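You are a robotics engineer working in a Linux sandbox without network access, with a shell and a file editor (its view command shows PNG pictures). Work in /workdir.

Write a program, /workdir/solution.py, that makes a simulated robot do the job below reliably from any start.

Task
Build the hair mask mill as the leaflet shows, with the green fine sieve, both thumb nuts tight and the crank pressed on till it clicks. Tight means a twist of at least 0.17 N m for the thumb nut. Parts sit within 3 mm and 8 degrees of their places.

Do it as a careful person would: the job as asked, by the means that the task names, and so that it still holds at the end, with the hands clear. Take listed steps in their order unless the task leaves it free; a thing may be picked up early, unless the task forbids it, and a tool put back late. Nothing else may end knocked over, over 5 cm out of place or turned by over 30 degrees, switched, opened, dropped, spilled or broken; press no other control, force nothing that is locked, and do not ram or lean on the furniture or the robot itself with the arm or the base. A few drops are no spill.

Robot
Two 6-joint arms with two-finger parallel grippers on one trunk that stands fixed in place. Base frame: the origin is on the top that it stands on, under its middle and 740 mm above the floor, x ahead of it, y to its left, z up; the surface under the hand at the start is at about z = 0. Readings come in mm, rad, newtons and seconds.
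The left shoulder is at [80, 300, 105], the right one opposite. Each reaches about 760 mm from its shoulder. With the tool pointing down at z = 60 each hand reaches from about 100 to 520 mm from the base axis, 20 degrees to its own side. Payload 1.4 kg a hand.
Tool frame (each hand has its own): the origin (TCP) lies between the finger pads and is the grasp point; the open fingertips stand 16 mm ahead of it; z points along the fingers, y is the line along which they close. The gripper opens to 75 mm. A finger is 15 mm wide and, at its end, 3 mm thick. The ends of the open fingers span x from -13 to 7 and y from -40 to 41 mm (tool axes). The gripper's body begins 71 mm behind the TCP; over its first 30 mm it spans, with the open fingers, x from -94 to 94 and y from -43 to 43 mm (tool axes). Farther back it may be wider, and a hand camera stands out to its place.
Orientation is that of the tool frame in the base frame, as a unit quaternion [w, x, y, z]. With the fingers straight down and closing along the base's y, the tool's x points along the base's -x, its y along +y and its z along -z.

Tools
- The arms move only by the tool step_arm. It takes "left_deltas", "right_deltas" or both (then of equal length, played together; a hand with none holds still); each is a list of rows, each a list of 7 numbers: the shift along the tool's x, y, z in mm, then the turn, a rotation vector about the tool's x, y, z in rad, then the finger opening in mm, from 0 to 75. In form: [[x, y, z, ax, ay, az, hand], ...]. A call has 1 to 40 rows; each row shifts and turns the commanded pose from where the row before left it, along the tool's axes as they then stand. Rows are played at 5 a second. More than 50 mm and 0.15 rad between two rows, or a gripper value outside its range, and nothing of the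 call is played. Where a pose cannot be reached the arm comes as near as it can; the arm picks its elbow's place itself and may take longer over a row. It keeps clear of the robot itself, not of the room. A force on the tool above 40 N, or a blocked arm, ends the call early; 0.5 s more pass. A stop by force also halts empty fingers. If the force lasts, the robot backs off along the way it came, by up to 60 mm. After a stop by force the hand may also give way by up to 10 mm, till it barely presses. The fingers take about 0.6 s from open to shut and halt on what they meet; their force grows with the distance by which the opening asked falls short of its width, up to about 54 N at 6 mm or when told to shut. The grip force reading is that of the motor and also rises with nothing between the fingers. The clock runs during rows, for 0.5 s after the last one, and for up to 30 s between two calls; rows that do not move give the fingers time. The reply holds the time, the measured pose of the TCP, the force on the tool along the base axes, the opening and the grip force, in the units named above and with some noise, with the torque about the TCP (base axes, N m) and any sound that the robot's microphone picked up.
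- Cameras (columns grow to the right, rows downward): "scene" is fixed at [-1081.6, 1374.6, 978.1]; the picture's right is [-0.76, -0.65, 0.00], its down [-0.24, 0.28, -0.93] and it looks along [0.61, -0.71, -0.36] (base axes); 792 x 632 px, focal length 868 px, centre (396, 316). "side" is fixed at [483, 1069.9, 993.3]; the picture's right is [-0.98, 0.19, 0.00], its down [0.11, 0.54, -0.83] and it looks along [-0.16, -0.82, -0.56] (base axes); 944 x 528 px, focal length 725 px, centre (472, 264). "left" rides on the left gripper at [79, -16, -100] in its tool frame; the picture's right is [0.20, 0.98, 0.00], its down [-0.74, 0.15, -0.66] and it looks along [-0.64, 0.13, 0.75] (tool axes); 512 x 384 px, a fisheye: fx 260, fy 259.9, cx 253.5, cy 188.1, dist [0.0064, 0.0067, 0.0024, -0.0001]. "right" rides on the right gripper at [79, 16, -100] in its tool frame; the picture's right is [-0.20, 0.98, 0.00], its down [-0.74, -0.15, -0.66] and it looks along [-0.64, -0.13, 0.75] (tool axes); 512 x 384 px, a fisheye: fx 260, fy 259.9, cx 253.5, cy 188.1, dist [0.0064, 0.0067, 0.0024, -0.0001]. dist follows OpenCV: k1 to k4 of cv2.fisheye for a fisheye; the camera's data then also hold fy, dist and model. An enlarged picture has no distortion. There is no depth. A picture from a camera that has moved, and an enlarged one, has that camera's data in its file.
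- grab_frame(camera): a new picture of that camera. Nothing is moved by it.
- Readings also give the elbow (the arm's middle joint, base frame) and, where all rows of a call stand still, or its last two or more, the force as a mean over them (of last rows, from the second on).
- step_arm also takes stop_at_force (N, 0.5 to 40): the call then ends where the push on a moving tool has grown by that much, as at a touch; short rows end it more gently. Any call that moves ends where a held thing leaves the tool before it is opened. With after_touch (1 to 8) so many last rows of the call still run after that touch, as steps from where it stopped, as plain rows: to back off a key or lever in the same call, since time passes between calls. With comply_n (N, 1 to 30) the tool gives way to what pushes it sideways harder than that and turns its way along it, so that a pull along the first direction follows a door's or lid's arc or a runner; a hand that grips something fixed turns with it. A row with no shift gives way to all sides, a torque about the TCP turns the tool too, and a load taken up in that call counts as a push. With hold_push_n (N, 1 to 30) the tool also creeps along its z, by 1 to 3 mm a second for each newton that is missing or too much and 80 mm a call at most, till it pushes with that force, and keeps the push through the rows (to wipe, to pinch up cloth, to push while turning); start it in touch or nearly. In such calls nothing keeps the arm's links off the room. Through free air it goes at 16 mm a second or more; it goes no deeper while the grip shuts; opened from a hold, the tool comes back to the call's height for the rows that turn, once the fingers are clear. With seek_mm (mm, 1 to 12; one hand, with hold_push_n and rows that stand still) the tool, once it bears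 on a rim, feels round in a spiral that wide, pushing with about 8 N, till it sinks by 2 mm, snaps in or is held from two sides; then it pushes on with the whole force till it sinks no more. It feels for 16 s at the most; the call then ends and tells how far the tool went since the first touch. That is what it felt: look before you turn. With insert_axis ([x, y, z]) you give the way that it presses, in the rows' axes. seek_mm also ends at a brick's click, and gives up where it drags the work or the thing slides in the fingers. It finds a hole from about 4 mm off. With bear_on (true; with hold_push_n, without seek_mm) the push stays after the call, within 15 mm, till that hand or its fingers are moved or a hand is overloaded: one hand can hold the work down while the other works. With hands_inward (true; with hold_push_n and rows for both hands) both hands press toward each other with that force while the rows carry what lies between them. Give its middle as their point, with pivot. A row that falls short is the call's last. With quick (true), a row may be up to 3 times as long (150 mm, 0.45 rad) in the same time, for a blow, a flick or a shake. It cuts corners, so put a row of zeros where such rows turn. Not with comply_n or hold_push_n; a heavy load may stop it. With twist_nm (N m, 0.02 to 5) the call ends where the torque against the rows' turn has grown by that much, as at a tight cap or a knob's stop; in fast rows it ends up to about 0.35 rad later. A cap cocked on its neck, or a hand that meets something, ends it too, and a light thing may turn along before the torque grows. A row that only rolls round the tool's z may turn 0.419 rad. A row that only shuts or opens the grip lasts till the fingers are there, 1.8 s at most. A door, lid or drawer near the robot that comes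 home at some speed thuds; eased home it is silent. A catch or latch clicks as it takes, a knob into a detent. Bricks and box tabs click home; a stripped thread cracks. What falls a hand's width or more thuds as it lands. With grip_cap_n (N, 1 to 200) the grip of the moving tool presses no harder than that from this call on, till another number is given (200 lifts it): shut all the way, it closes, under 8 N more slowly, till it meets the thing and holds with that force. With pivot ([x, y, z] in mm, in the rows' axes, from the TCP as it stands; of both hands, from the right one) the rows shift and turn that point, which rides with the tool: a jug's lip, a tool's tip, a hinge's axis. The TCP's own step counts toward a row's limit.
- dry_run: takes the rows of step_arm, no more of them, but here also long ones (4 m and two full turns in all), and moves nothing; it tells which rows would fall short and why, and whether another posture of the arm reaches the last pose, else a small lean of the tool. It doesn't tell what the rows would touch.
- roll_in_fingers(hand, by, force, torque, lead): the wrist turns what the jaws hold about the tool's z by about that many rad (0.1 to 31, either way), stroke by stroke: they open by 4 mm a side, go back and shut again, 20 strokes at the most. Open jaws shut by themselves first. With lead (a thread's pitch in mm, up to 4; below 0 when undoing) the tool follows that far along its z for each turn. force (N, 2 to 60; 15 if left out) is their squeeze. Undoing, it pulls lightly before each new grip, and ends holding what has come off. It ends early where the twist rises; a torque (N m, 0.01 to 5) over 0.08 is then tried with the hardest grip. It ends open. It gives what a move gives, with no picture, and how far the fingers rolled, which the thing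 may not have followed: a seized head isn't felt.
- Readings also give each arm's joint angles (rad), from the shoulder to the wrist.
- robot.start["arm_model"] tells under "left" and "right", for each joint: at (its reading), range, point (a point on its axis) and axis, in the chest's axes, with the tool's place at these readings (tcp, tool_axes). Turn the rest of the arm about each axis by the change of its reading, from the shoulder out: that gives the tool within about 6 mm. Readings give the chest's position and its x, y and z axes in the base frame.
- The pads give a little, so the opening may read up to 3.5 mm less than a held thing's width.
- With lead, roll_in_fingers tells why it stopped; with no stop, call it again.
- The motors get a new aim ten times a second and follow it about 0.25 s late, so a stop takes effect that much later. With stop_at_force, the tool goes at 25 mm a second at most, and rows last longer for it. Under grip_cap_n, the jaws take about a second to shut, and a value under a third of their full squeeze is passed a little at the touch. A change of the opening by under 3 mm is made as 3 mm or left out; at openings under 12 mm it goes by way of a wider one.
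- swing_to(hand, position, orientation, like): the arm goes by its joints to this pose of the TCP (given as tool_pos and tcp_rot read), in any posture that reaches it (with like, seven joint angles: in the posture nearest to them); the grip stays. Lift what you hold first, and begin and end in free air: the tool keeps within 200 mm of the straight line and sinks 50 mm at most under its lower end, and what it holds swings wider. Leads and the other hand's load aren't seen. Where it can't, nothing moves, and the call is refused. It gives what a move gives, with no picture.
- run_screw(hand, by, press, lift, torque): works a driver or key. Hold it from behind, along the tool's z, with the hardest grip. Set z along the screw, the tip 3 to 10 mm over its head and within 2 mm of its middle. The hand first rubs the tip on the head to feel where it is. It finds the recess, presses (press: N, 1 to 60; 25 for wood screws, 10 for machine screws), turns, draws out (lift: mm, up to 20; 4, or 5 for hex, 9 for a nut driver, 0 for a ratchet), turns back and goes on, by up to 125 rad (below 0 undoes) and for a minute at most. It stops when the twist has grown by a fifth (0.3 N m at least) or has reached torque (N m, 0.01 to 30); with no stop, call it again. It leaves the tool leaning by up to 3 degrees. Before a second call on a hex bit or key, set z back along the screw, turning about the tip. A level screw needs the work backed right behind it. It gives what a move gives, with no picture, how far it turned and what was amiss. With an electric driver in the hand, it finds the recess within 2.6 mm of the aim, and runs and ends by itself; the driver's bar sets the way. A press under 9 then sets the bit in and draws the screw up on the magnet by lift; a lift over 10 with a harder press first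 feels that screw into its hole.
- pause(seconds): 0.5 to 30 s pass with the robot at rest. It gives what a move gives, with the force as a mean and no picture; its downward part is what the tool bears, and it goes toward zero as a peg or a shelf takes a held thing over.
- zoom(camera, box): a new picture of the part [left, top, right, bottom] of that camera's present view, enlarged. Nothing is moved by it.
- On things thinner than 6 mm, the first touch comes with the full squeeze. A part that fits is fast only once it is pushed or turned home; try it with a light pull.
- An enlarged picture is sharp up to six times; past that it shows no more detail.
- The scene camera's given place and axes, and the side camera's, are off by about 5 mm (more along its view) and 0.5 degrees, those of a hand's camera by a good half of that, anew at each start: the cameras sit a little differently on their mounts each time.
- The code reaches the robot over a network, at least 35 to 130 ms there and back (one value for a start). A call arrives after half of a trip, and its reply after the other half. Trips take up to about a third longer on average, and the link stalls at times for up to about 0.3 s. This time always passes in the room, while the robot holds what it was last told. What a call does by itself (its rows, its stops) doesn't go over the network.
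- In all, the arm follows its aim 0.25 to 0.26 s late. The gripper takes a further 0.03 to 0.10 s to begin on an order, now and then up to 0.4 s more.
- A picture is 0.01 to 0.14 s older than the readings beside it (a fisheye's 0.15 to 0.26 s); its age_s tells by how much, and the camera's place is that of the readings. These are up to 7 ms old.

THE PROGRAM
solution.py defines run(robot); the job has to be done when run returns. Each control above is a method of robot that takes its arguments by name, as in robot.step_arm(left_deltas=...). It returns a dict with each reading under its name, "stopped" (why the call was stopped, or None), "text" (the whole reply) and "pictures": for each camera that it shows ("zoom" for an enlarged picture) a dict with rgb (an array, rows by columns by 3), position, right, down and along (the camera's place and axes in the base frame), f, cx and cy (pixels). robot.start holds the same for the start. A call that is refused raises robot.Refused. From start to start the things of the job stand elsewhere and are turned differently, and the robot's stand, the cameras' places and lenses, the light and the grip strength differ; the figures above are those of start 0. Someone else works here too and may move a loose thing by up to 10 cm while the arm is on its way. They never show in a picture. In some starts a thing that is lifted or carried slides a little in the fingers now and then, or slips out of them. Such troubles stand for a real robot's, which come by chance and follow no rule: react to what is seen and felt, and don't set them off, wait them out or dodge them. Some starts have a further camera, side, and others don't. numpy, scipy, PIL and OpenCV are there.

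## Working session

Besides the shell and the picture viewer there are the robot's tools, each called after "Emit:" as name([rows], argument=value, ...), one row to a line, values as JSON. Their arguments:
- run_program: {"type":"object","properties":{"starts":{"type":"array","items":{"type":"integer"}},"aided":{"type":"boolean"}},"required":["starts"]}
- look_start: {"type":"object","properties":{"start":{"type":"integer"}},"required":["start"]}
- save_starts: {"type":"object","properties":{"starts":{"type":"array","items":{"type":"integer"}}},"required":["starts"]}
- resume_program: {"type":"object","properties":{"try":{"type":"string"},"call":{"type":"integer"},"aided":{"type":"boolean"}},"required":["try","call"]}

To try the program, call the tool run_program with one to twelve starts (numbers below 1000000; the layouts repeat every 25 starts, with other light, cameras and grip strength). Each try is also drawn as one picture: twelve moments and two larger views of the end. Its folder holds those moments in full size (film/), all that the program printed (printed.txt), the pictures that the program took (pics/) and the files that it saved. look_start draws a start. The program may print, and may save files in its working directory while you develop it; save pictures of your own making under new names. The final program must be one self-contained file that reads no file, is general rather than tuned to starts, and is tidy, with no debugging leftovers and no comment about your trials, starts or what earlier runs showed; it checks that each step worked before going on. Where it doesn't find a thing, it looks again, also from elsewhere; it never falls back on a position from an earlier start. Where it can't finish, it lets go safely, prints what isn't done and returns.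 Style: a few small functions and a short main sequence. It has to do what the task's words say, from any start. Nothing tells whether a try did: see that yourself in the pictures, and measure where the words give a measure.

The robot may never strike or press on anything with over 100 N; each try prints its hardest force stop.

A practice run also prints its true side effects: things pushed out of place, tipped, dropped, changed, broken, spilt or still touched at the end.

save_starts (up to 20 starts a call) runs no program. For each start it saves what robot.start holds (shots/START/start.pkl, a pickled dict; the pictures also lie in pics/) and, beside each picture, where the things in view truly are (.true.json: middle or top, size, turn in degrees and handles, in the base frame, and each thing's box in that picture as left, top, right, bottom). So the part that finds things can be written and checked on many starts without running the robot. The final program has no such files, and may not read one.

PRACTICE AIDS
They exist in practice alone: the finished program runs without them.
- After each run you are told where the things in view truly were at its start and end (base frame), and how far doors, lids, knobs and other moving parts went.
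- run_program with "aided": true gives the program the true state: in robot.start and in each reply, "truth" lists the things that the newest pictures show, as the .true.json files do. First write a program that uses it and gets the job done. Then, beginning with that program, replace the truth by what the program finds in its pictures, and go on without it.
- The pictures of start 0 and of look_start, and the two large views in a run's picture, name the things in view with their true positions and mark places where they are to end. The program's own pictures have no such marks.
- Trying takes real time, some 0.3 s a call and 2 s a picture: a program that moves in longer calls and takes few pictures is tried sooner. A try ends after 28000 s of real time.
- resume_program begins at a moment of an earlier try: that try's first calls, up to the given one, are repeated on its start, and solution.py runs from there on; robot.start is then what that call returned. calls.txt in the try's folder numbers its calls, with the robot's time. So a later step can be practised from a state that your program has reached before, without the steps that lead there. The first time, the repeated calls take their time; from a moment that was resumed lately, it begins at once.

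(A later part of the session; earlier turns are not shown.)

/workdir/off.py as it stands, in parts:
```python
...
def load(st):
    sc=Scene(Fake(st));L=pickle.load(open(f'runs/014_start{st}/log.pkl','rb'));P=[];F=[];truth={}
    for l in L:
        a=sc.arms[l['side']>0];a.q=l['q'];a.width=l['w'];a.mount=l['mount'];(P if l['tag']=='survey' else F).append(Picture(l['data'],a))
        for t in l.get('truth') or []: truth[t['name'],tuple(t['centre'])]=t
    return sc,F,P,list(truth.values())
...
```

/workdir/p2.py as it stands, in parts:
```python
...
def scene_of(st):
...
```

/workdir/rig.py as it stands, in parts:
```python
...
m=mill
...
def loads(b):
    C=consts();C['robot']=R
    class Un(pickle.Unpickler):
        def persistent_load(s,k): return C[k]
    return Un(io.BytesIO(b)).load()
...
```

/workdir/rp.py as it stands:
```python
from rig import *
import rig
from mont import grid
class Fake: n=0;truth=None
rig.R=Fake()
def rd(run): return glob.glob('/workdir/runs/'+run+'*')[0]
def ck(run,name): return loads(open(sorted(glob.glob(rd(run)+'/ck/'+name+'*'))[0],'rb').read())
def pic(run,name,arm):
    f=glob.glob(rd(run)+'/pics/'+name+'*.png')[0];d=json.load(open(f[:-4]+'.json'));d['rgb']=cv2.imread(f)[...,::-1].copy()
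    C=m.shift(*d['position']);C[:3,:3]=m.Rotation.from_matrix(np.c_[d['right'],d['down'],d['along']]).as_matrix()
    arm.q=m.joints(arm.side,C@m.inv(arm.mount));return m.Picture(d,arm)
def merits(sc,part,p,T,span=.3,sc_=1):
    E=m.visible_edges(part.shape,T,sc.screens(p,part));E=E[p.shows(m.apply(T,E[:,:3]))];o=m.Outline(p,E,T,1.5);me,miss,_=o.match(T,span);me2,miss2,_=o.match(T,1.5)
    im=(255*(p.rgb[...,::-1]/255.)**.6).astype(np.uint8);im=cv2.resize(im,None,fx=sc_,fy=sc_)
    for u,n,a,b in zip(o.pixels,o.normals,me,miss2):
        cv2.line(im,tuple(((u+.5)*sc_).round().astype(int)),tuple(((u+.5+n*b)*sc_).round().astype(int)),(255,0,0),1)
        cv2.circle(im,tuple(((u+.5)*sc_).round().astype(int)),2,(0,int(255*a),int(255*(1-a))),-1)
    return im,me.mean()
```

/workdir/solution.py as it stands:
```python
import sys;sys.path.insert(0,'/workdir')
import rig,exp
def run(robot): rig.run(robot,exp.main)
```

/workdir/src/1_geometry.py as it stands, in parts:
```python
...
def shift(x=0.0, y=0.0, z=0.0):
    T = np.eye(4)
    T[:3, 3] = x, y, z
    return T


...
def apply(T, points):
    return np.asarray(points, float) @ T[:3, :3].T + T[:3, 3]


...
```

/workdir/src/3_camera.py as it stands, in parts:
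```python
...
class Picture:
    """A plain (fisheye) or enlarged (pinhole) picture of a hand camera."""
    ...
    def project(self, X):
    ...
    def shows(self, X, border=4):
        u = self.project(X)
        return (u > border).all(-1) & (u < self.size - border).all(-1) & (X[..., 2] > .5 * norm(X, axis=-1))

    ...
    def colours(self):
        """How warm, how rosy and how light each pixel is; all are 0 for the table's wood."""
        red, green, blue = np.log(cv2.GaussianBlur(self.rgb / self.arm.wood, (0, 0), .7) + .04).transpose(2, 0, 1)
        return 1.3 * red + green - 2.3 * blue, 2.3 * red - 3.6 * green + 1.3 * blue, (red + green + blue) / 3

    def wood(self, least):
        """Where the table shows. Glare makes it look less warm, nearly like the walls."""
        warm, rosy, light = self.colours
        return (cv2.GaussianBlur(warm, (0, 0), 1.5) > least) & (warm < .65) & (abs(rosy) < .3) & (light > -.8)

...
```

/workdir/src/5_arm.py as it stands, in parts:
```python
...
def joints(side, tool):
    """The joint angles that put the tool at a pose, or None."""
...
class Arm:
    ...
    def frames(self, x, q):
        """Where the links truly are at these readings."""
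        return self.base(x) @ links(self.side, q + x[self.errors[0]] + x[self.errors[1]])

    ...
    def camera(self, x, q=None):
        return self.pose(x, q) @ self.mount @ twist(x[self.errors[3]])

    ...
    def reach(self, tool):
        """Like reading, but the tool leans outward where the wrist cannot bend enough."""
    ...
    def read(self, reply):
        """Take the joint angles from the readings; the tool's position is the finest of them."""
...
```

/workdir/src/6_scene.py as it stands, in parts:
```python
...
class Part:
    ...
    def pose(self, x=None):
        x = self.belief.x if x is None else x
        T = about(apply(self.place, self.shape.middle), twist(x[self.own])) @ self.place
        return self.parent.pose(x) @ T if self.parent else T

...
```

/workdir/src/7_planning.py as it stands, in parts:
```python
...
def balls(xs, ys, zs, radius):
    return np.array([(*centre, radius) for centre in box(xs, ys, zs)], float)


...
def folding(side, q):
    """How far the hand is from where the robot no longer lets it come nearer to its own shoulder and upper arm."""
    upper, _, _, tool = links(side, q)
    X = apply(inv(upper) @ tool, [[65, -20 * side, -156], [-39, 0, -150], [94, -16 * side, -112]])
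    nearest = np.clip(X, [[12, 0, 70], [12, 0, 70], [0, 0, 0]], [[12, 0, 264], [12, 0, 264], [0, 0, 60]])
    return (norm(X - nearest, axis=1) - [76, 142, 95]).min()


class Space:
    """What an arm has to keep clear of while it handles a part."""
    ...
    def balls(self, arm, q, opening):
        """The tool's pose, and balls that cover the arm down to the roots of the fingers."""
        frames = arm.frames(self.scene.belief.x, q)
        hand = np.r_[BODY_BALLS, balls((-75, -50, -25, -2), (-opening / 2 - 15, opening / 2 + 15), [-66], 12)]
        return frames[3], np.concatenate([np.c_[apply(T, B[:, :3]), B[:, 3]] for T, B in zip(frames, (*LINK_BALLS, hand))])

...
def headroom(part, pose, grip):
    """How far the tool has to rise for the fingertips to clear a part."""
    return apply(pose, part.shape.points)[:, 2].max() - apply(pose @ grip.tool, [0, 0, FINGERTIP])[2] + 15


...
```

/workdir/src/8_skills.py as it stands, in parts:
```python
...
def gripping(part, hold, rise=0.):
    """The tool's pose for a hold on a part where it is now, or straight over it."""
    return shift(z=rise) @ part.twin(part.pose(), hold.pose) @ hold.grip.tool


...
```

View /workdir/runs/026_start112/film.png

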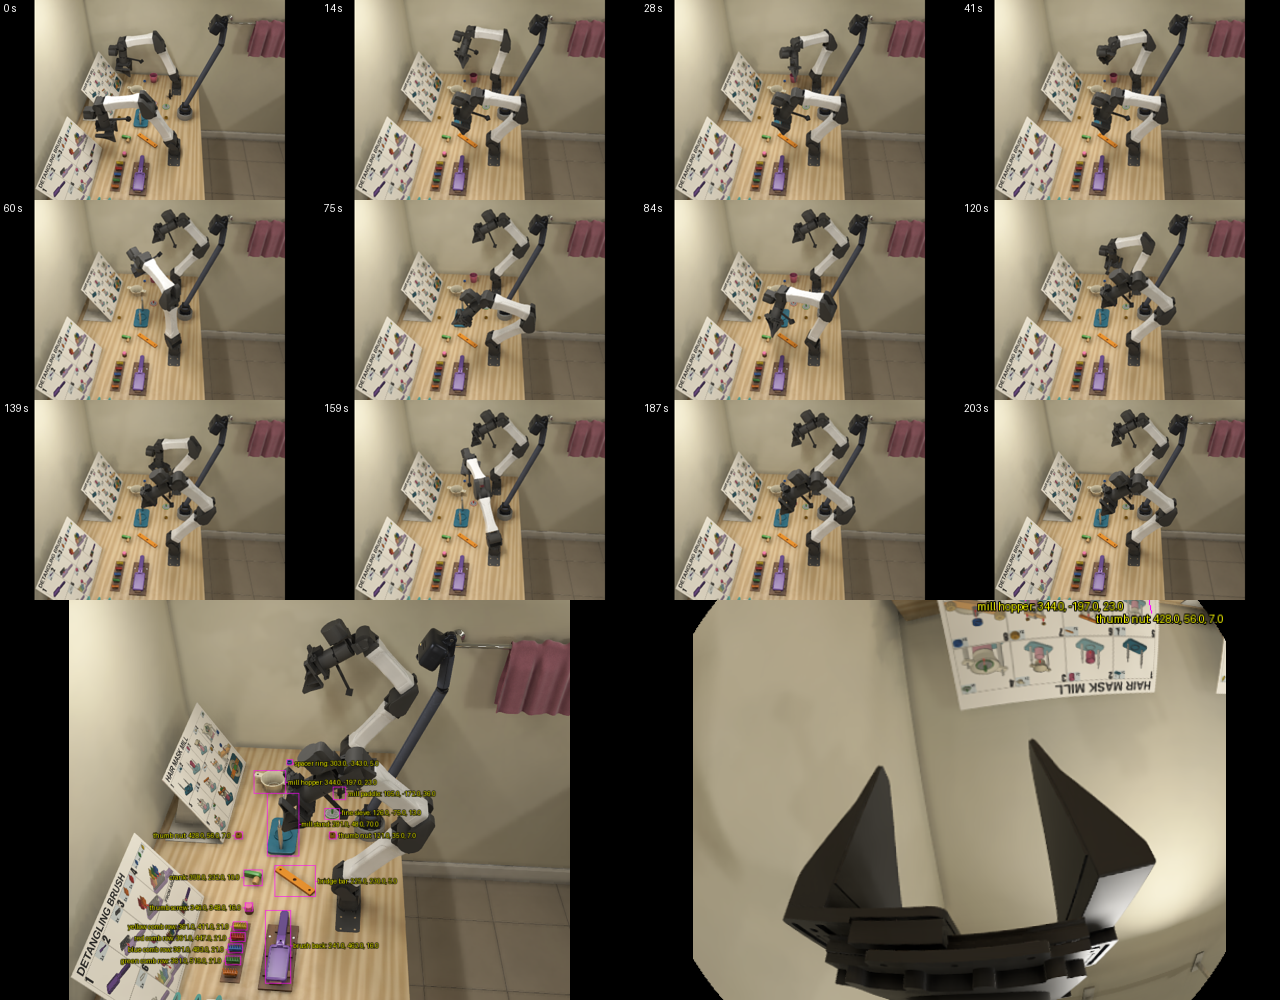

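```bash
cd /workdir; cut -c1-330 runs/026_start112/log.txt | sed -n '101,140p' | grep -v "\['stops so far: 1'\] \["; ls runs/026_start112/film runs/026_start112/ck; sed -n 38,60p runs/026_start112/calls.txt
```

```text
  68   route 3 0.4s
  69     !! step_arm ["right hand out of reach, approached as far as the arm can: row 12 (row 12: the arm would meet the robot's body; short by 4.0 mm and 0.017 rad)", 'stops so far: 1'] ['stops so far']
  70    TROUBLE in send the right arm was stopped: out of reach
  70  >> Trying again: the right arm was stopped: out of reach.
  70  RECOVER cup true [159.0, -300.0, 29.0] y83.0 t0
  72   grip 75 -> 74.5 0.1
  73   follow right [ 0.07 -0.62  2.14  1.5   0.14 -0.84] err [-0.1 -0.1  0.2  0.   0.   0. ] F [-1.5, 0.2, -4.4]
  73  plan cup left z[ 0.14 -0.63 -0.76] y[ 0.98  0.22 -0.  ] at [ 160. -301.    0.] c5.7 -> left z[ 0.17 -0.62 -0.77] y[0.97 0.26 0.  ] at [ 210. -245.    0.] c1.0 1.4s
  73  PICK cup true [159.0, -300.0, 29.0] y83.0 t0
  73   route 3 0.4s
  74   follow right [ 0.  -0.6  1.4  1.4  0.   0. ] err [-1.4 -0.  -0.  -0.   0.5 -0.7] F [-1.5, 0.9, -5.3]
  74   route 3 0.6s
  75     !! step_arm ['left hand out of reach, approached as far as the arm can: row 28 (row 28: the arm would meet the other arm; short by 9.0 mm and 0.017 rad)', 'stops so far: 1'] ['stops so far']
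  75    TROUBLE in send the left arm was stopped: out of reach
  75  >> Trying again: the left arm was stopped: out of reach.
  75  RECOVER cup true [159.0, -300.0, 29.0] y83.0 t0
  76     !! step_arm ['left hand out of reach, approached as far as the arm can: row 1 (row 1: the arm would meet the other arm; short by 4.0 mm and 0.0 rad)', 'stops so far: 1'] ['stops so far']
  76    TROUBLE in send the left arm was stopped: out of reach
  76  >> Trying again: the left arm was stopped: out of reach.
  76  RECOVER cup true [159.0, -300.0, 29.0] y83.0 t0
  77     !! step_arm ['left hand out of reach, approached as far as the arm can: row 1 (row 1: the arm would meet the other arm; short by 5.0 mm and 0.0 rad)', 'stops so far: 1'] ['stops so far']
  77    TROUBLE in send the left arm was stopped: out of reach
  77  >> Trying again: the left arm was stopped: out of reach.
  77  RECOVER cup true [159.0, -300.0, 29.0] y83.0 t0
  78     !! step_arm ['left hand out of reach, approached as far as the arm can: row 1 (row 1: the arm would meet the other arm; short by 4.0 mm and 0.0 rad)', 'stops so far: 1'] ['stops so far']
  78    TROUBLE in send the left arm was stopped: out of reach
  78 >> Stopped: the left arm was stopped: out of reach.
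  78 route 3 0.6s
  79 follow left [ 0.  -0.6  1.4  1.4  0.   0. ] err [-0.7 -3.4  5.  -1.9 -0.1 -0.3] F [0.2, -1.1, 3.5]
  79 >> Not done: cup, hopper, fine sieve, paddle, bridge bar, thumb nut, thumb nut, spacer ring, crank.
  79 calls 79 pics 20 t 203 wall 276 cpu 31
runs/026_start112/ck:
0038_mount1.pkl
0038_pick.pkl
0041_recover.pkl
0044_pick.pkl
0046_recover.pkl
0049_pick.pkl
0054_recover.pkl
0057_pick.pkl
0060_recover.pkl
0064_recover.pkl
0067_pick.pkl
0070_recover.pkl
0073_pick.pkl
0075_recover.pkl
0076_recover.pkl
0077_recover.pkl

runs/026_start112/film:
00_0s.png
01_14s.png
02_28s.png
03_41s.png
04_60s.png
05_75s.png
06_84s.png
07_120s.png
08_139s.png
09_159s.png
10_187s.png
11_203s.png
38 95.4 s step_arm
39 119.9 s step_arm
40 119.9 s grab_frame
41 120.0 s zoom
42 121.2 s step_arm
43 122.2 s step_arm
44 124.3 s step_arm
45 130.1 s step_arm
46 130.9 s swing_to
47 131.7 s step_arm
48 132.6 s step_arm
49 135.2 s step_arm
50 138.6 s step_arm
51 138.8 s grab_frame
52 138.9 s zoom
53 140.2 s step_arm
54 140.9 s swing_to
55 141.7 s step_arm
56 142.7 s step_arm
57 144.9 s step_arm
58 150.8 s step_arm
59 156.9 s step_arm
60 157.7 s swing_to
```

```bash
cd /workdir; cat > ck.py <<'E'
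import rig,sys,glob,pickle
from rig import *
class Fake:
    n=0;truth=None;Refused=KeyError
rig.R=Fake()
def ck(run,n,tag=''):
    f=sorted(glob.glob(f'/workdir/runs/*{run}/ck/{int(n):04d}_{tag}*.pkl'))[-1]
    return loads(open(f,'rb').read())
E
cat > /tmp/a.py <<'E'
from ck import *
sc,part,first,second=ck('026_start112',46,'recover')
arm=first.arm;print('q',arm.q,'goal',arm.reach(m.gripping(part,first,m.headroom(part,first.pose,first.grip))))
sp=m.Space(sc,arm,part)
tool,B=sp.balls(arm,arm.q,75)
d,i=sc.room.query(B[:,:3]);d-=B[:,3]
for k in np.argsort(d)[:6]: print(k,B[k],d[k],sc.room.data[i[k]])
print(B[:14])
print(m.folding(-1,arm.q), arm.frames(sc.belief.x,arm.q)[:,:3,3])
D=sc.room.data
for z in (24,104,204,304):
    print(z,[ (x,int(D[(D[:,2]==z)&(D[:,0]==x)&(D[:,1]<-200)][:,1].max(initial=-999))) for x in range(0,400,50)])
E
OMP_NUM_THREADS=1 PYTHONPATH=. python /tmp/a.py
```

```text
Traceback (most recent call last):
  File "/tmp/a.py", line 1, in <module>
    from ck import *
  File "/workdir/ck.py", line 1, in <module>
    import rig,sys,glob,pickle
  File "/workdir/rig.py", line 4, in <module>
    import numpy as np,cv2,dev
ModuleNotFoundError: No module named 'cv2'
```

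View /workdir/runs/026_start112/film/08_139s.png

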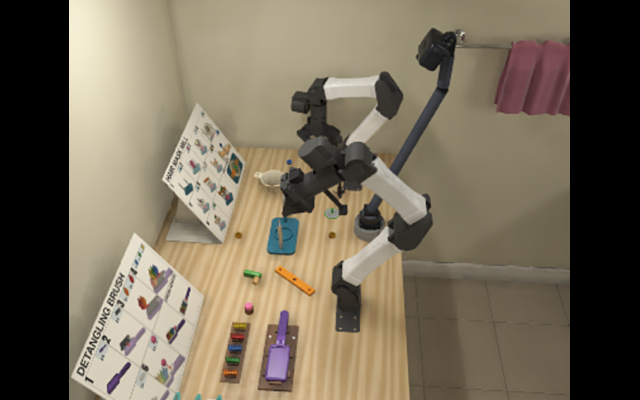

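```bash
cd /workdir; echo $PYTHONPATH; cat > r <<'E'
#!/bin/bash
cd /workdir; OMP_NUM_THREADS=1 PYTHONPATH=/workdir:$PYTHONPATH exec python "$@"
E
chmod +x r; ./r /tmp/a.py
```

```text
q [-0.43 -0.17  2.22  1.48  0.18  0.35] goal [-0.44 -0.05  2.22  1.46  0.18  0.35]
13 [ 208.22 -404.81  146.37   14.  ] 13.908643727021047 [ 220. -430.  144.]
9 [ 241.34 -382.78  268.49   36.  ] 16.015805527297502 [ 220. -430.  264.]
10 [ 230.85 -378.06  236.5    36.  ] 17.11564856432979 [ 220. -430.  234.]
8 [ 253.69 -388.32  306.13   36.  ] 17.631624118037323 [ 220. -430.  304.]
7 [ 253.69 -388.32  306.13   36.  ] 17.6316241180374 [ 220. -430.  304.]
6 [ 216.82 -372.49  326.51   36.  ] 21.652372541358773 [ 220. -430.  324.]
[[  43.92 -297.4   271.14   42.  ]
 [  35.53 -294.04  320.31   42.  ]
 [  28.15 -291.08  363.59   42.  ]
 [  93.94 -319.71  394.44   36.  ]
 [ 134.9  -337.3   371.8    36.  ]
 [ 175.86 -354.9   349.15   36.  ]
 [ 216.82 -372.49  326.51   36.  ]
 [ 253.69 -388.32  306.13   36.  ]
 [ 253.69 -388.32  306.13   36.  ]
 [ 241.34 -382.78  268.49   36.  ]
 [ 230.85 -378.06  236.5    36.  ]
 [ 269.75 -394.81  221.27   32.  ]
 [ 300.   -407.83  209.43   32.  ]
 [ 208.22 -404.81  146.37   14.  ]]
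24.555452265727908 [[  72.44 -308.82  103.94]
 [  28.15 -291.08  363.59]
 [ 253.69 -388.32  306.13]
 [ 161.98 -301.6    98.65]]
24 [(0, -330), (50, -220), (100, -330), (150, -440), (200, -440), (250, -430), (300, -590), (350, -460)]
104 [(0, -330), (50, -270), (100, -330), (150, -440), (200, -440), (250, -500), (300, -590), (350, -460)]
204 [(0, -440), (50, -440), (100, -440), (150, -440), (200, -440), (250, -500), (300, -590), (350, -460)]
304 [(0, -440), (50, -440), (100, -440), (150, -440), (200, -440), (250, -500), (300, -590), (350, -460)]
```

```bash
cd /workdir; ls runs/026_start112/pics | head -40; cat runs/026_start112/pics/$(ls runs/026_start112/pics | grep json | sed -n 6p) | head -c 900; cat e3.py | head -40
```

```text
000_left.json
000_left.png
000_right.json
000_right.png
000_scene.json
000_scene.png
000_side.json
000_side.png
005_zoom.json
005_zoom.png
007_zoom.json
007_zoom.png
010_right.json
010_right.png
012_right.json
012_right.png
015_right.json
015_right.png
017_right.json
017_right.png
020_right.json
020_right.png
023_right.json
023_right.png
027_right.json
027_right.png
031_left.json
031_left.png
034_left.json
034_left.png
036_left.json
036_left.png
039_left.json
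039_left.png
041_left.json
041_left.png
044_left.json
044_left.png
048_left.json
048_left.png
{"position": [112.7, -284.1, 253.6], "right": [0.1754, 0.9801, 0.0929], "down": [0.3363, -0.1484, 0.93], "along": [0.9252, -0.1319, -0.3557], "f": 550.8, "cx": 238.7, "cy": 263.5, "age_s": 0.242}from rp import *
run=sys.argv[1];ims=[]
for spec in sys.argv[2:]:
    n,i=spec.split(':');sc,part,P=ck(run,'%04d_look'%int(n));part=sc.parts[int(i)]
    f=sc.fit(part,P);T0,J=sc.belief.predict(*part.seen_in(P[0]),sc.belief.x);print(f.score,'sd',np.sqrt(np.diag(J@sc.belief.P@J.T))*[1,1,1,57,57,57],p6(m.inv(T0)@f.pose),'size',sc.belief.x[part.size])
    W=np.diag(m.spread(5,5,5,3,3,5)**-2.);g=m.fit_edges(P,part.shape,f.pose,f.pose,W,sc.screens(P[0],part),2);print('  free',g.score,p6(m.inv(T0)@g.pose))
    a,b=merits(sc,part,P[0],f.pose,sc_=1.5),merits(sc,part,P[1],f.pose,sc_=576/512);print(a[1],b[1]);ims.append(np.hstack([a[0],b[0]]))
cv2.imwrite('pics/a.png',grid(ims,1))
```

```bash
cd /workdir; cat >> ck.py <<'E'
import json
def picture(sc,f,width=0):
    d=json.load(open(f));d['rgb']=cv2.imread(f[:-5]+'.png')[...,::-1].copy()
    C=m.shift(*d['position']);C[:3,:3]=m.Rotation.from_matrix(np.c_[d['right'],d['down'],d['along']]).as_matrix()
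    arm=sc.arms['left' in f.split('/')[-1]];p=m.Picture(d,arm);p.q=m.joints(arm.side,C@m.inv(arm.mount));p.width=width;return p
def survey_pics(sc,run):
    fs=[f for f in sorted(glob.glob(f'/workdir/runs/*{run}/pics/*.json')) if ('left' in f or 'right' in f) and '/000_' not in f][:14]
    return [picture(sc,f) for f in fs]
def grid(ims,n):
    while len(ims)%n: ims.append(ims[0]*0)
    return np.vstack([np.hstack(ims[i:i+n]) for i in range(0,len(ims),n)])
E
cat > /tmp/a.py <<'E'
from ck import *
sc,part=ck('026_start112',38,'mount')
P=survey_pics(sc,'026_start112');ims=[]
for p in P[:7]:
    grain=cv2.morphologyEx(p.wood(.03).astype(np.uint8),cv2.MORPH_CLOSE,np.ones((35,35)))
    bare=m.binary_erosion(p.wood(-.3)&(grain>0),iterations=2)
    im=p.rgb[...,::-1].copy();c,_=cv2.findContours(bare.astype(np.uint8),cv2.RETR_LIST,cv2.CHAIN_APPROX_NONE);cv2.drawContours(im,c,-1,(0,0,255),1);ims.append(im)
cv2.imwrite('pics/a.png',grid(ims[:6],3))
E
./r /tmp/a.py
```

```text
(no output)
```

View /workdir/pics/a.png

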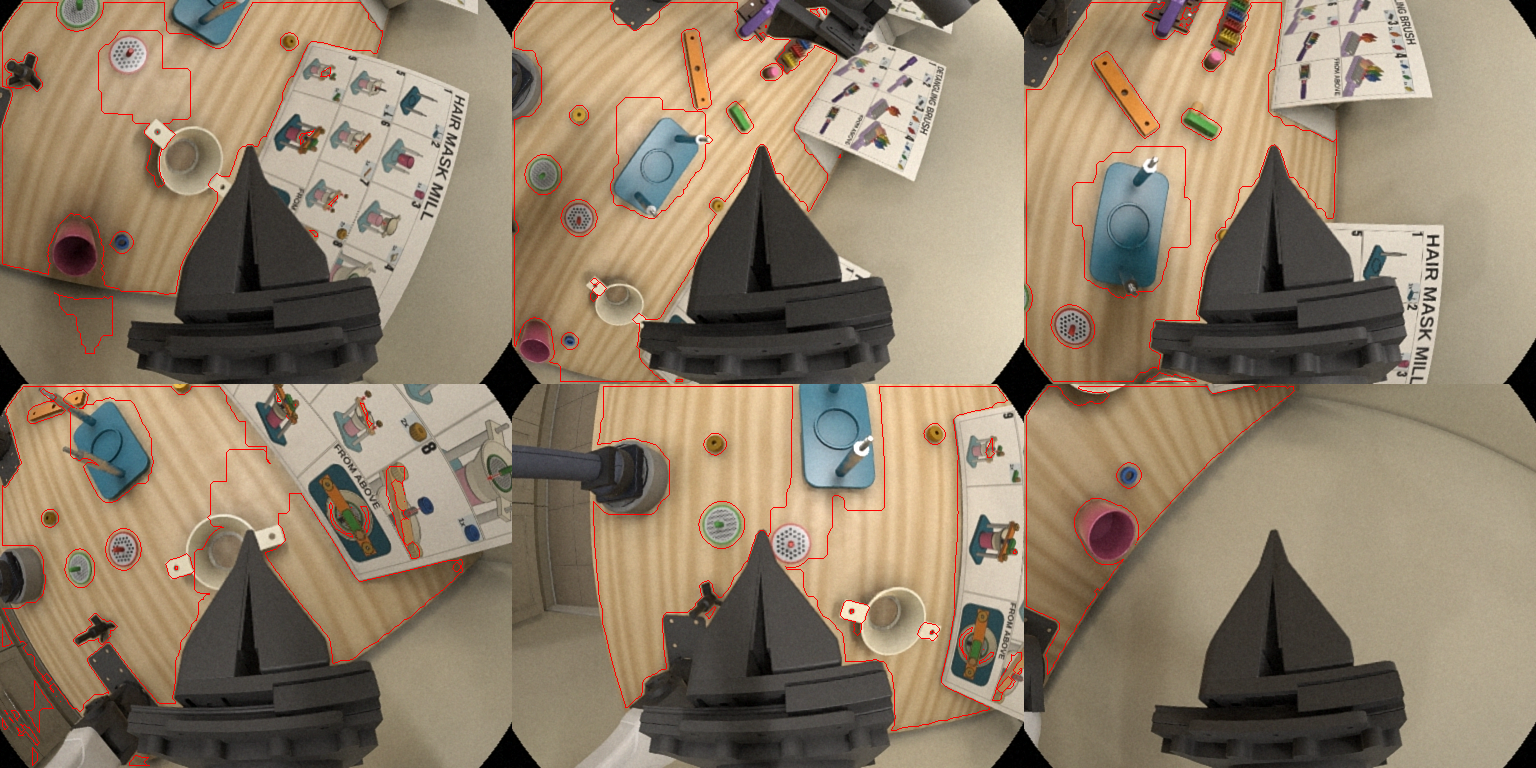

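```bash
cd /workdir; cat > sets.py <<'E'
from ck import *
import p2
def all_sets():
    for st in (3,5,9,11,12,14,21,22):
        rig.R=p2.Fake(st);sc=p2.scene_of(st);P=[]
        for l in pickle.load(open(f'runs/014_start{st}/log.pkl','rb')):
            a=sc.arms[l['side']>0];a.q=l['q'];a.width=l['w']
            if l['tag']=='survey': P.append(m.Picture(l['data'],a))
        for a in sc.arms: a.q=m.PARKED
        yield st,sc,P
    rig.R=Fake()
    for d in sorted(glob.glob('runs/0[2-9]*_start*')):
        f=glob.glob(d+'/ck/*_mount1.pkl')
        if f and int(d[5:8])>25:
            sc,part=loads(open(f[0],'rb').read());yield d[5:],sc,survey_pics(sc,d[5:])
E
cat > /tmp/a.py <<'E'
from sets import *
from scipy import ndimage as N
g=np.moveaxis(np.mgrid[0:600:10,-860:600:10,0:1],0,-1)[:,:,0].astype(float)
def base(p):
    grain=cv2.morphologyEx(p.wood(.03).astype(np.uint8),cv2.MORPH_CLOSE,np.ones((35,35)))
    return m.binary_erosion(p.wood(-.3)&(grain>0),iterations=2)
def big(p,A):
    b=base(p);l,n=N.label(b);return (np.bincount(l.ravel())>A)[l]&b
def tex(p,t):
    w=p.colours[0];d=cv2.GaussianBlur(w,(0,0),1.2)-cv2.GaussianBlur(w,(0,0),4);b=base(p);l,n=N.label(b)
    core=m.binary_erosion(b,iterations=4)
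    s=np.bincount(l[core],np.minimum(abs(d[core]),.1),n+1)/(np.bincount(l[core],None,n+1)+1e-9);a=np.bincount(l.ravel())
    return l,s,a
for st,sc,P in all_sets():
    wall=round((sc.stand.pose()[1,3]-48)/50)*50+48-480;out=[]
    for f in (base,lambda p:big(p,4000),lambda p:big(p,10000)):
        free=np.zeros(g.shape[:2],bool)
        for p in P:
            X=m.apply(m.inv(p.arm.camera(sc.belief.x,p.q)),g);s=p.shows(X);free[s]|=f(p)[tuple(p.project(X[s]).astype(int).T[::-1])]
        out.append(((free&(g[...,1]<wall-25)&(g[...,0]>0)).sum(),int((~free&(g[...,1]>wall+25)&(g[...,1]<300)&(g[...,0]>120)&(g[...,0]<500)).sum())))
    bad=[];good=[]
    for p in P:
        l,s,a=tex(p,0);X=m.apply(m.inv(p.arm.camera(sc.belief.x,p.q)),g);sh=p.shows(X);lab=l[tuple(p.project(X[sh]).astype(int).T[::-1])];beh=g[sh][:,1]<wall-25
        for k in set(lab)-{0}:
            if a[k]>600: (bad if beh[lab==k].mean()>.3 else good).append((int(a[k]),round(float(s[k]),3)))
    print(st,wall,[(int(a),b) for a,b in out],'bad',bad,'good min',sorted(good,key=lambda e:e[1])[:2],flush=True)
E
./r /tmp/a.py
```

```text
3 -782 [(5, 570), (5, 580), (5, 580)] bad [] good min [(11058, 0.027), (23385, 0.027)]
5 -432 [(7, 387), (7, 389), (7, 389)] bad [] good min [(31658, 0.028), (741, 0.029)]
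9 -532 [(5, 734), (5, 759), (5, 762)] bad [] good min [(63207, 0.033), (1674, 0.033)]
11 -582 [(6, 390), (6, 394), (6, 394)] bad [] good min [(60397, 0.033), (52653, 0.033)]
12 -432 [(0, 455), (0, 458), (0, 458)] bad [] good min [(31814, 0.028), (11482, 0.03)]
14 -682 [(11, 465), (11, 467), (11, 467)] bad [] good min [(32921, 0.03), (58495, 0.032)]
21 -682 [(11, 506), (11, 508), (11, 508)] bad [] good min [(763, 0.023), (32514, 0.031)]
22 -582 [(0, 720), (0, 733), (0, 733)] bad [] good min [(1278, 0.025), (25662, 0.031)]
026_start103 -782 [(0, 765), (0, 778), (0, 786)] bad [] good min [(687, 0.029), (1172, 0.029)]
026_start105 -432 [(0, 394), (0, 397), (0, 397)] bad [] good min [(32654, 0.03), (32496, 0.03)]
026_start109 -532 [(4, 710), (4, 736), (4, 736)] bad [] good min [(4500, 0.027), (1709, 0.031)]
026_start112 -432 [(77, 411), (1, 417), (1, 417)] bad [(1955, 0.01)] good min [(12866, 0.03), (31420, 0.03)]
```

```bash
cd /workdir; grep -l dry_run *.py runs/*/solution.py; cat d5.py | head -60; cat d6.py | head -60; ls -d runs/*
```

```text
runs/008_start17/solution.py
runs/016_start22/solution.py
runs/016_start9/solution.py
exec(open('d2.py').read().split('F=[]')[0])
FR=np.array([m.links(-1,q) for q in Q]);T=FR[:,3]
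near=(m.norm(T[:,:2,3],axis=1)>150)&(Q[:,2]>2.05)
def segs(P,a,b):
    t=np.clip(((P-a)*(b-a)).sum(-1)/((b-a)**2).sum(-1),0,1);return m.norm(P-a-t[...,None]*(b-a),axis=-1)
def pt(F,p): return (F@np.r_[p,1])[:,:3]
def model(r,FR):
    a,b=pt(FR[:,0],[r[0],0,r[1]]),pt(FR[:,0],[r[2],0,264])
    cam=segs(pt(FR[:,3],r[3:6]),a,b)-r[6]
    ax=np.min([segs(pt(FR[:,3],[r[7],0,z]),a,b) for z in (r[8],r[9])],0)-r[10]
    return np.minimum(cam,ax),cam,ax
best=None;y=Y[near]
for k in range(10):
    x0=np.array([0,-20,0,94,16,-112,65,-44,-80,-170,120])+np.random.randn(11)*12*(k>0)
    o=minimize(lambda r:np.logaddexp(0,model(r,FR[near])[0]*(2*y-1)/3).sum()+1e-3*((r-x0)**2).sum(),x0,method='BFGS')
    if best is None or o.fun<best.fun: best=o
s,cam,ax=model(best.x,FR[near]);print(best.x,best.fun,near.sum(),y.sum())
print('blocked pct',np.percentile(s[y==1],[5,25,50,75,90,95,99,100]));print('free pct',np.percentile(s[y==0],[0,1,5,10,25,50]))
for i in np.argsort(-s*y)[:8]: print('blk',Q[near][i],cam[i].round(),ax[i].round(),T[near][i,:3,3].round(0))
for i in np.argsort(s*(1-y))[:8]: print('free',Q[near][i],cam[i].round(),ax[i].round(),T[near][i,:3,3].round(0))
exec(open('d2.py').read().split('F=[]')[0])
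FR=np.array([m.links(-1,q) for q in Q]);T=FR[:,3]
fold=np.array([m.folding(-1,q) for q in Q])
ok=(fold>6)
print(len(Q),Y.sum(),'missed',(ok&(Y==1)).sum(),'false',((~ok)&(Y==0)).sum())
far=m.norm(T[:,:2,3],axis=1)>150
cam=(T@np.r_[94,16,-112,1])[:,:3]
for i in np.where(ok&(Y==1))[0]: print(Q[i],fold[i].round(),T[i,:3,3].round(0),'r',m.norm(T[i,:2,3]-[60,-300]).round(),'cam',cam[i].round(0),m.norm(cam[i,:2]-[60,-300]).round())
print(m.folding(-1,np.array([1.24,-.36,2.4,1.12,-.03,.45])))
runs/002_start1
runs/004_start19
runs/005_start19
runs/006_start1
runs/007_start1
runs/008_start17
runs/009_start14
runs/010_start14
runs/010_start19
runs/011_start14
runs/011_start19
runs/012_start14
runs/012_start19
runs/013_start12
runs/013_start21
runs/013_start3
runs/013_start9
runs/014_start11
runs/014_start12
runs/014_start14
runs/014_start21
runs/014_start22
runs/014_start3
runs/014_start5
runs/014_start9
runs/015_start14
runs/015_start22
runs/016_start22
runs/016_start9
runs/017_start14
runs/017_start22
runs/018_start22
runs/019_start22
runs/020_start22
runs/021_start22
runs/022_start22
runs/023_start22
runs/024_start22
runs/025_start22
runs/026_start103
runs/026_start105
runs/026_start109
runs/026_start112
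```

```bash
cd /workdir; cat runs/016_start22/solution.py | head -50; cat d2.py | head -20; ls runs/016_start22; head -c 1200 runs/016_start22/printed.txt; tail -3 runs/016_start22/calls.txt; ./r d6.py | cut -c1-160 | head -40
```

```text
import sys;sys.path.insert(0,'/workdir')
import rig,time,pickle
import numpy as np
m=rig.m
def run(robot):
    sc=m.Scene(robot);a=sc.arms[0];b=sc.arms[1]
    def T(tag,f):
        t=time.time();r=f();print(tag,f'{time.time()-t:.2f}',r.get('t') if r else '',list(r.get('pictures',{})) if r else '');return r
    z=[0,0,0,0,0,0,75]
    for n in (1,1,10,30): T(f'rows{n}',lambda:robot.step_arm(right_deltas=[z]*n))
    T('pause',lambda:robot.pause(seconds=10))
    for k in range(2): T('grab',lambda:robot.grab_frame(camera='right'))
    for k in range(2): T('zoom',lambda:robot.zoom(camera='right',box=[150,110,300,260]))
    for x in sc.arms: T('follow',lambda:x.follow([x.q-.35*m.SHOULDER,m.PARKED]))
    rng=np.random.default_rng(int(robot.start['right_tool_pos'][0]*10));out=[];t=time.time()
    while len(out)<260:
        if rng.random()<.65: r,az=rng.uniform(70,220),rng.uniform(-2,2);p=[60+r*np.cos(az),-300+r*np.sin(az)]
        else: p=[rng.uniform(0,170),rng.uniform(-170,100)]
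        G=m.shift(*p,rng.uniform(10,90))@m.turn('z',rng.uniform(-np.pi,np.pi))@m.turn('y',np.pi-rng.uniform(-.3,.6))
        q=m.joints(-1,G)
        if m.leeway(q)<.03: continue
        path=[a.aim,np.r_[q[0],m.PARKED[1:4],q[4:]]];path=[a.aim]+m.between(*path,.25)+m.between(path[1],q,.08)
        if len(path)>40: continue
        rows=[[*m.untwist(m.inv(a.tool(u))@a.tool(v)).tolist(),40] for u,v in zip(path,path[1:])]
        try: r=robot.dry_run(right_deltas=rows);out.append((path,r['text']))
        except robot.Refused as e: out.append((path,'REFUSED '+str(e)))
    print('dry',time.time()-t);pickle.dump(out,open('dry.pkl','wb'))
from rig import *
import re
from scipy.optimize import minimize
D=pickle.load(open('runs/016_start22/dry.pkl','rb'))+pickle.load(open('runs/016_start9/dry.pkl','rb'))
Q=[];Y=[]
for p,t in D:
    if t.startswith('every'): Q+=[p[-1],p[-3]];Y+=[0,0]
    elif 'body' in t:
        k=int(re.search(r'row (\d+)',t).group(1));Q+=[p[k],p[k-1]];Y+=[1,0]
Q=np.array(Q);Y=np.array(Y);print(len(Y),Y.sum())
def Bs(q):
    fr=m.links(-1,q);hand=np.r_[m.BODY_BALLS,m.balls((-75,-50,-25,-2),(-35,35),[-66],12),m.balls([0],(-22,22),(-30,8),8)]
    return np.concatenate([np.c_[m.apply(T,B[:,:3]),B[:,3]] for T,B in zip(fr[1:],(*m.LINK_BALLS[1:],hand))]),fr
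def seg(P,a,b):
    a,b=np.array(a,float),np.array(b,float);t=np.clip((P-a)@(b-a)/((b-a)@(b-a)),0,1);return m.norm(P-a-t[:,None]*(b-a),axis=1)
F=[]
for q in Q:
    B,fr=Bs(q);H=B[5:]
    F.append([(seg(H[:,:3],[60,-300,0],[60,-300,105])-H[:,3]).min(),(seg(H[:,:3],fr[0][:3,3],m.apply(fr[0],[0,0,264]))-H[:,3]).min(),(seg(B[:,:3],[0,0,0],[0,0,90])-B[:,3]).min(),(seg(B[:,:3],[0,0,70],[-150,0,540])-B[:,3]).min()])
F=np.array(F)
calls.txt
dry.pkl
film
film.png
pics
printed.txt
solution.py
rows1 0.87 2.3 []
rows1 0.89 3.1 []
rows10 2.76 5.6 []
rows30 6.32 12.2 []
pause 10.57 22.7 []
grab 1.51 None ['right']
grab 0.97 None ['right']
zoom 0.91 None ['zoom']
zoom 0.81 None ['zoom']
follow 3.99  
follow 4.02  
dry 70.8972065448761
271 43.3 s dry_run
272 43.3 s dry_run
273 43.4 s dry_run
1040 245
1040 245 missed 97 false 192
[ 1.72 -0.3   2.16  0.94  0.06 -0.21] 10.0 [ 25. -68. 103.] r 235.0 cam [  55. -192.  177.] 108.0
[ 1.63 -0.01  1.92  1.15 -0.17  1.39] 102.0 [ 29. -21. 100.] r 281.0 cam [-83. -36. 194.] 300.0
[ 1.56 -0.12  2.31  0.85  0.22 -1.14] 64.0 [ 66. -71.  28.] r 229.0 cam [ 166. -135.  114.] 196.0
[ 1.5  -0.54  2.45  1.21 -0.18  1.85] 9.0 [  60. -148.   60.] r 152.0 cam [ -42. -100.  156.] 224.0
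[-0.34 -0.42  2.34  1.36  0.17  0.61] 13.0 [ 167. -281.   93.] r 109.0 cam [ 135. -220.  223.] 110.0
[ 1.89 -0.3   2.09  1.1  -0.12 -1.71] 85.0 [ 38. -35. 138.] r 266.0 cam [125. -41. 256.] 267.0
[-2.1  -0.17  2.39  1.14  0.13  0.52] 14.0 [  37. -424.   43.] r 126.0 cam [ 100. -407.  174.] 115.0
[-1.21 -0.51  2.39  1.31 -0.06 -0.88] 7.0 [  54. -412.   81.] r 112.0 cam [ -20. -369.  200.] 106.0
[ 1.49  0.01  1.78  1.04 -0.32  1.04] 124.0 [102.  25. 134.] r 327.0 cam [-22. -21. 199.] 291.0
[ 1.9  -0.25  1.87  1.18 -0.2  -1.88] 107.0 [ 37.  -1. 198.] r 300.0 cam [114.  -7. 323.] 298.0
[ 1.69 -0.25  1.99  1.12 -0.08 -1.77] 98.0 [ 82. -16. 153.] r 285.0 cam [171. -34. 268.] 288.0
[ 1.82 -0.38  2.12  1.02 -0.13  0.51] 51.0 [  4. -81. 127.] r 226.0 cam [ -41. -203.  197.] 140.0
[ 1.89 -0.29  2.12  1.14 -0.1  -0.77] 53.0 [ 40. -91. 114.] r 210.0 cam [ 111. -169.  216.] 141.0
[ 1.62 -0.27  2.26  0.77 -0.08  0.22] 25.0 [ 52. -50.  77.] r 250.0 cam [  13. -176.  144.] 133.0
[ 1.42 -0.51  2.52  1.04 -0.14  0.94] 8.0 [  68. -163.   41.] r 137.0 cam [ -38. -200.  135.] 140.0
[ 1.83 -0.17  1.77  1.28 -0.03 -1.02] 104.0 [ 34. -36. 183.] r 266.0 cam [ 123. -106.  277.] 203.0
[ 1.68  0.08  1.96  0.69 -0.35  0.67] 134.0 [53. 51. 76.] r 351.0 cam [-41. -50. 126.] 270.0
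[ 1.7  -0.38  2.48  1.11  0.44 -1.73] 12.0 [   9. -151.   35.] r 157.0 cam [ 142. -131.   96.] 187.0
[ 1.56 -0.04  1.84  1.13 -0.03  0.52] 95.0 [ 45. -24. 129.] r 277.0 cam [ -19. -119.  221.] 197.0
[ 1.63 -0.3   1.98  1.19 -0.13  1.87] 94.0 [ 23. -31. 159.] r 272.0 cam [-76. -23. 268.] 309.0
[-1.44 -0.53  2.48  1.09  0.07 -0.87] 9.0 [  56. -435.   54.] r 136.0 cam [ -24. -362.  153.] 104.0
[ 1.82 -0.29  2.11  1.01 -0.35  1.1 ] 87.0 [ 19. -49. 119.] r 254.0 cam [ -90. -128.  181.] 228.0
[ 1.97 -0.26  2.17  1.15  0.01 -0.95] 62.0 [  15. -107.   93.] r 198.0 cam [ 108. -151.  199.] 157.0
[ 1.83 -0.23  1.89  1.18 -0.2  -1.87] 106.0 [ 57.  -0. 188.] r 300.0 cam [132.  -8. 314.] 300.0
[ 1.65 -0.12  1.72  1.28 -0.01  0.77] 107.0 [ 11. -35. 180.] r 269.0 cam [ -61. -124.  273.] 213.0
[1.45 0.01 1.94 1.13 0.13 1.26] 101.0 [ 29. -21. 100.] r 281.0 cam [-52. -33. 222.] 290.0
[ 1.63 -0.15  2.24  1.09  0.3  -1.74] 58.0 [ 39. -82.  49.] r 219.0 cam [163. -71. 128.] 251.0
[1.47 0.37 1.45 1.39 0.15 0.78] 105.0 [ 36.  24. 116.] r 325.0 cam [-27. -16. 243.] 297.0
[ 1.88 -0.52  2.45  1.14 -0.11 -0.8 ] 11.0 [  70. -165.   68.] r 135.0 cam [ 137. -233.  179.] 102.0
[ 1.66 -0.12  1.72  1.31 -0.04 -0.39] 67.0 [ 61. -48. 178.] r 252.0 cam [  88. -162.  266.] 140.0
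[ 1.8  -0.21  2.28  1.04 -0.14 -1.82] 57.0 [ 72. -64.  67.] r 237.0 cam [147. -42. 191.] 272.0
[ 1.42 -0.03  2.    1.16  0.13  0.85] 88.0 [ 41. -61.  94.] r 240.0 cam [ -32. -101.  215.] 219.0
[ 1.85 -0.3   2.16  1.02 -0.44  1.33] 78.0 [ 22. -55. 107.] r 247.0 cam [-100. -114.  164.] 245.0
[ 1.69  0.01  1.9   1.14 -0.23 -0.99] 104.0 [101. -23. 116.] r 280.0 cam [152. -94. 234.] 226.0
[ 1.62  0.08  1.85  1.12 -0.01 -1.5 ] 113.0 [89. 11. 99.] r 313.0 cam [182. -17. 209.] 308.0
[ 1.69 -0.21  2.08  1.15 -0.27  1.34] 80.0 [ 35. -64. 104.] r 237.0 cam [-84. -95. 185.] 250.0
[ 1.58 -0.15  2.05  1.01 -0.21  0.93] 95.0 [ 57. -39. 100.] r 261.0 cam [ -49. -103.  180.] 225.0
[ 1.86 -0.19  2.09  1.14 -0.18 -0.66] 47.0 [ 54. -83. 107.] r 217.0 cam [ 104. -168.  216.] 139.0
```

```bash
cd /workdir; grep -v " route \| grip " runs/026_start105/log.txt | cut -c1-210 | awk '$1>=39 && $1<=100' | head -70
```

```text
  39   follow right [-0.17  0.08  1.87  1.02  0.06 -0.26] err [ 0.5 -0.1 -0.  -0.  -0.3  0.2] F [-0.9, 1.3, 4.2]
  41   obs cup True [0.35, 0.6] move [ 0.6 -0.  -1.9] [-0.6 -0.2  3.2] 0.3s
  42   follow right [-0.16  0.08  1.95  0.93  0.06 -0.25] err [ 0.2  0.1  0.3 -0.3 -0.1  0.1] F [1.9, 0.8, 3.0]
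  44   obs cup True [0.6] move [-0.5  0.6  0.2] [-0.3 -0.   4.8] 0.1s
  45   follow right [-0.16  0.08  1.97  0.9   0.06 -0.25] err [ 0.2 -0.  -0.  -0.   0.   0.1] F [0.7, 1.3, 2.4]
  45   settle 1.12 -> 1.12 in 0
  48   follow right [-0.16  0.07  1.91  0.98  0.06 -0.25] err [-0.   0.7  0.4  0.2  0.  -0. ] F [0.0, -0.9, -6.5]
  50   obs cup True [0.58] move [0.2 0.7 0.3] [-0.2 -0.  -0.1] 0.1s
  50  FIT_ON cup true [343.0, -346.0, 44.0] y-127.0 t1
  50  TROUBLE in fit_on the right arm cannot reach that far
  50  >> Trying again: the right arm cannot reach that far.
  50  RECOVER cup true [343.0, -346.0, 44.0] y-127.0 t1
  51   follow right [-0.16  0.06  1.75  1.16  0.06 -0.25] err [ 0.1  0.5  0.2  0.1 -0.  -0. ] F [0.1, 0.3, -4.7]
  51   SET_DOWN cup true [342.0, -346.0, 86.0] y-127.0 t2
  52    follow right [-0.17  0.08  1.87  1.01  0.06 -0.25] err [-0.1 -0.  -0.3  0.2 -0.1 -0.2] F [0.5, 1.9, 2.7]
  54    obs cup True [0.57] move [ 0. -0.  0.] [-0.   0.  -0.1] 0.0s
  55    follow right [-0.17  0.1   1.96  0.9   0.07 -0.26] err [ 0.2 -0.1 -0.5  0.7 -0.1 -0. ] F [1.0, -0.8, 6.3]
  58    follow right [-0.17  0.08  1.86  1.02  0.06 -0.25] err [-0.2  0.3  0.2 -0.1  0.  -0. ] F [0.7, 0.9, -4.2]
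  58  plan cup right z[ 0.17  0.01 -0.98] y[-0.04  1.    0.  ] at [ 345. -353.    0.] c0.1 -> right z[-0.04  0.17 -0.98] y[-0.97 -0.25  0.  ] at [280.  45.  15.] c0.1 0.7s
  58  PICK cup true [348.0, -348.0, 29.0] y-127.0 t0
  59   follow right [-0.17  0.08  1.87  1.01  0.04 -0.14] err [-0.2 -0.2  0.6 -0.6 -0.2 -0.2] F [7.4, 0.2, 1.1]
  61   obs cup True [0.57] move [-1.5  1.2 -0.8] [-0.5 -0.1 -6.4] 0.1s
  62   follow right [-0.17  0.08  1.95  0.92  0.04 -0.14] err [ 0.2 -0.4  0.2 -0.1 -0.  -0.1] F [0.7, -0.6, 3.8]
  64   obs cup True [0.61] move [ 1.3 -0.2  0.5] [-0.1 -0.  -0.3] 0.1s
  65   follow right [-0.17  0.09  1.97  0.9   0.04 -0.14] err [-0.  -0.4  0.3 -0.2  0.1  0.2] F [0.6, -0.4, 2.9]
  65   settle 1.03 -> 1.03 in 0
  68   follow right [-0.17  0.07  1.9   0.98  0.04 -0.14] err [ 0.   0.4 -0.   0.2 -0.  -0. ] F [0.3, -0.1, -4.8]
  70   obs cup True [0.6] move [0.  0.7 0. ] [-0.3  0.1 -0.1] 0.1s
  70  FIT_ON cup true [347.0, -348.0, 47.0] y-127.0 t1
  70  TROUBLE in fit_on the right arm cannot reach that far
  70  >> Trying again: the right arm cannot reach that far.
  70  RECOVER cup true [347.0, -348.0, 47.0] y-127.0 t1
  71   follow right [-0.17  0.06  1.74  1.16  0.04 -0.13] err [-0.   0.1  0.1 -0.1 -0.   0. ] F [-1.0, -0.7, -4.8]
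  71   SET_DOWN cup true [347.0, -348.0, 91.0] y-127.0 t1
  72    follow right [-0.17  0.07  1.88  1.    0.05 -0.14] err [ 0.1  0.4 -0.5  0.3 -0.   0.2] F [-0.2, 1.1, 2.2]
  74    obs cup True [0.58] move [-0. -0.  0.] [-0.   0.  -0.1] 0.0s
  75    follow right [-0.17  0.09  1.97  0.89  0.05 -0.14] err [ 0.2 -0.1 -0.5  1.1 -0.2  0.1] F [0.7, 0.5, 5.9]
  78    follow right [-0.17  0.07  1.87  1.02  0.05 -0.14] err [-0.   0.1  0.2 -0.1 -0.   0. ] F [-0.9, -0.1, -4.6]
  78  plan cup right z[-0.04 -0.45 -0.89] y[-1.    0.08  0.  ] at [ 342. -352.    0.] c0.6 -> right z[ 0.45 -0.   -0.89] y[-0. -1. -0.] at [280.  45.  15.] c0.9 0.7s
  78  PICK cup true [346.0, -347.0, 29.0] y-127.0 t0
  79   follow right [ 0.23  0.2   1.92  1.17 -0.44 -1.16] err [ 0.2 -0.1  0.5  0.2  0.2 -0.2] F [-1.9, -0.9, 2.3]
  81   obs cup True [0.72] move [-0.7 -0.5 -3. ] [-0.   0.4  0.1] 0.0s
  82   follow right [ 0.23  0.22  1.96  1.11 -0.44 -1.16] err [-0.   0.2 -0.1 -0.4  0.1  0.2] F [-0.2, 1.6, 2.2]
  84   obs cup True [0.78] move [-0.7 -1.2 -0.9] [-0.1  0.  -0.5] 0.0s
  85   follow right [ 0.23  0.23  1.98  1.08 -0.44 -1.16] err [ 0.2 -0.1 -0.1 -0.1  0.1  0.2] F [0.0, 1.6, 2.9]
  85   settle 1.39 -> 1.39 in 0
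  88   follow right [ 0.23  0.2   1.92  1.16 -0.44 -1.16] err [-0.  -0.2  0.2 -0.4  0.  -0.1] F [-1.1, 0.4, -3.7]
  90   obs cup True [0.75] move [ 0.2  0.9 -0.5] [0.2 0.2 0. ] 0.0s
  90  FIT_ON cup true [347.0, -347.0, 48.0] y-127.0 t0
  91   follow right [ 1.29  0.31  1.29  1.37 -0.43 -1.81] err [ 0.1  0.2 -0.3  0.4  0.5  0.1] F [-0.9, -7.6, -5.8]
  93   obs cup True [0.78] move [ 0.  0. -0.] [0.1 0.  0. ] 0.0s
  93   obs stand True [0.57, 0.58] move [ 0.6 -1.2 -2.1] [-0.   0.2  0.1] 1.0s
  94   follow right [ 1.29  0.32  1.73  0.92 -0.42 -1.81] err [ 0.3 -0.2  0.1 -0.1  0.1  0.5] F [-0.8, 0.4, 2.6]
  94   THREAD cup true [278.0, 50.0, 53.0] y-32.0 t0
  96    obs cup True [0.76] move [-0.  0. -0.] [ 0. -0.  0.] 0.1s
  96    obs stand True [0.68] move [ 0.9 -1.4 -1.5] [ 0.1 -0.  -0.2] 0.1s
  97    follow right [ 1.29  0.31  1.75  0.89 -0.42 -1.81] err [ 0.3  0.2 -0.2  0.3 -0.3  0.5] F [0.3, 6.0, 0.6]
  98    settle 1.01 -> 0.84 in 1
 100    obs cup True [0.75] move [ 0.  0. -0.] [0. 0. 0.] 0.1s
 100    obs stand True [0.66] move [ 0.2 -0.5 -0.6] [ 0.   0.  -0.1] 0.1s
```

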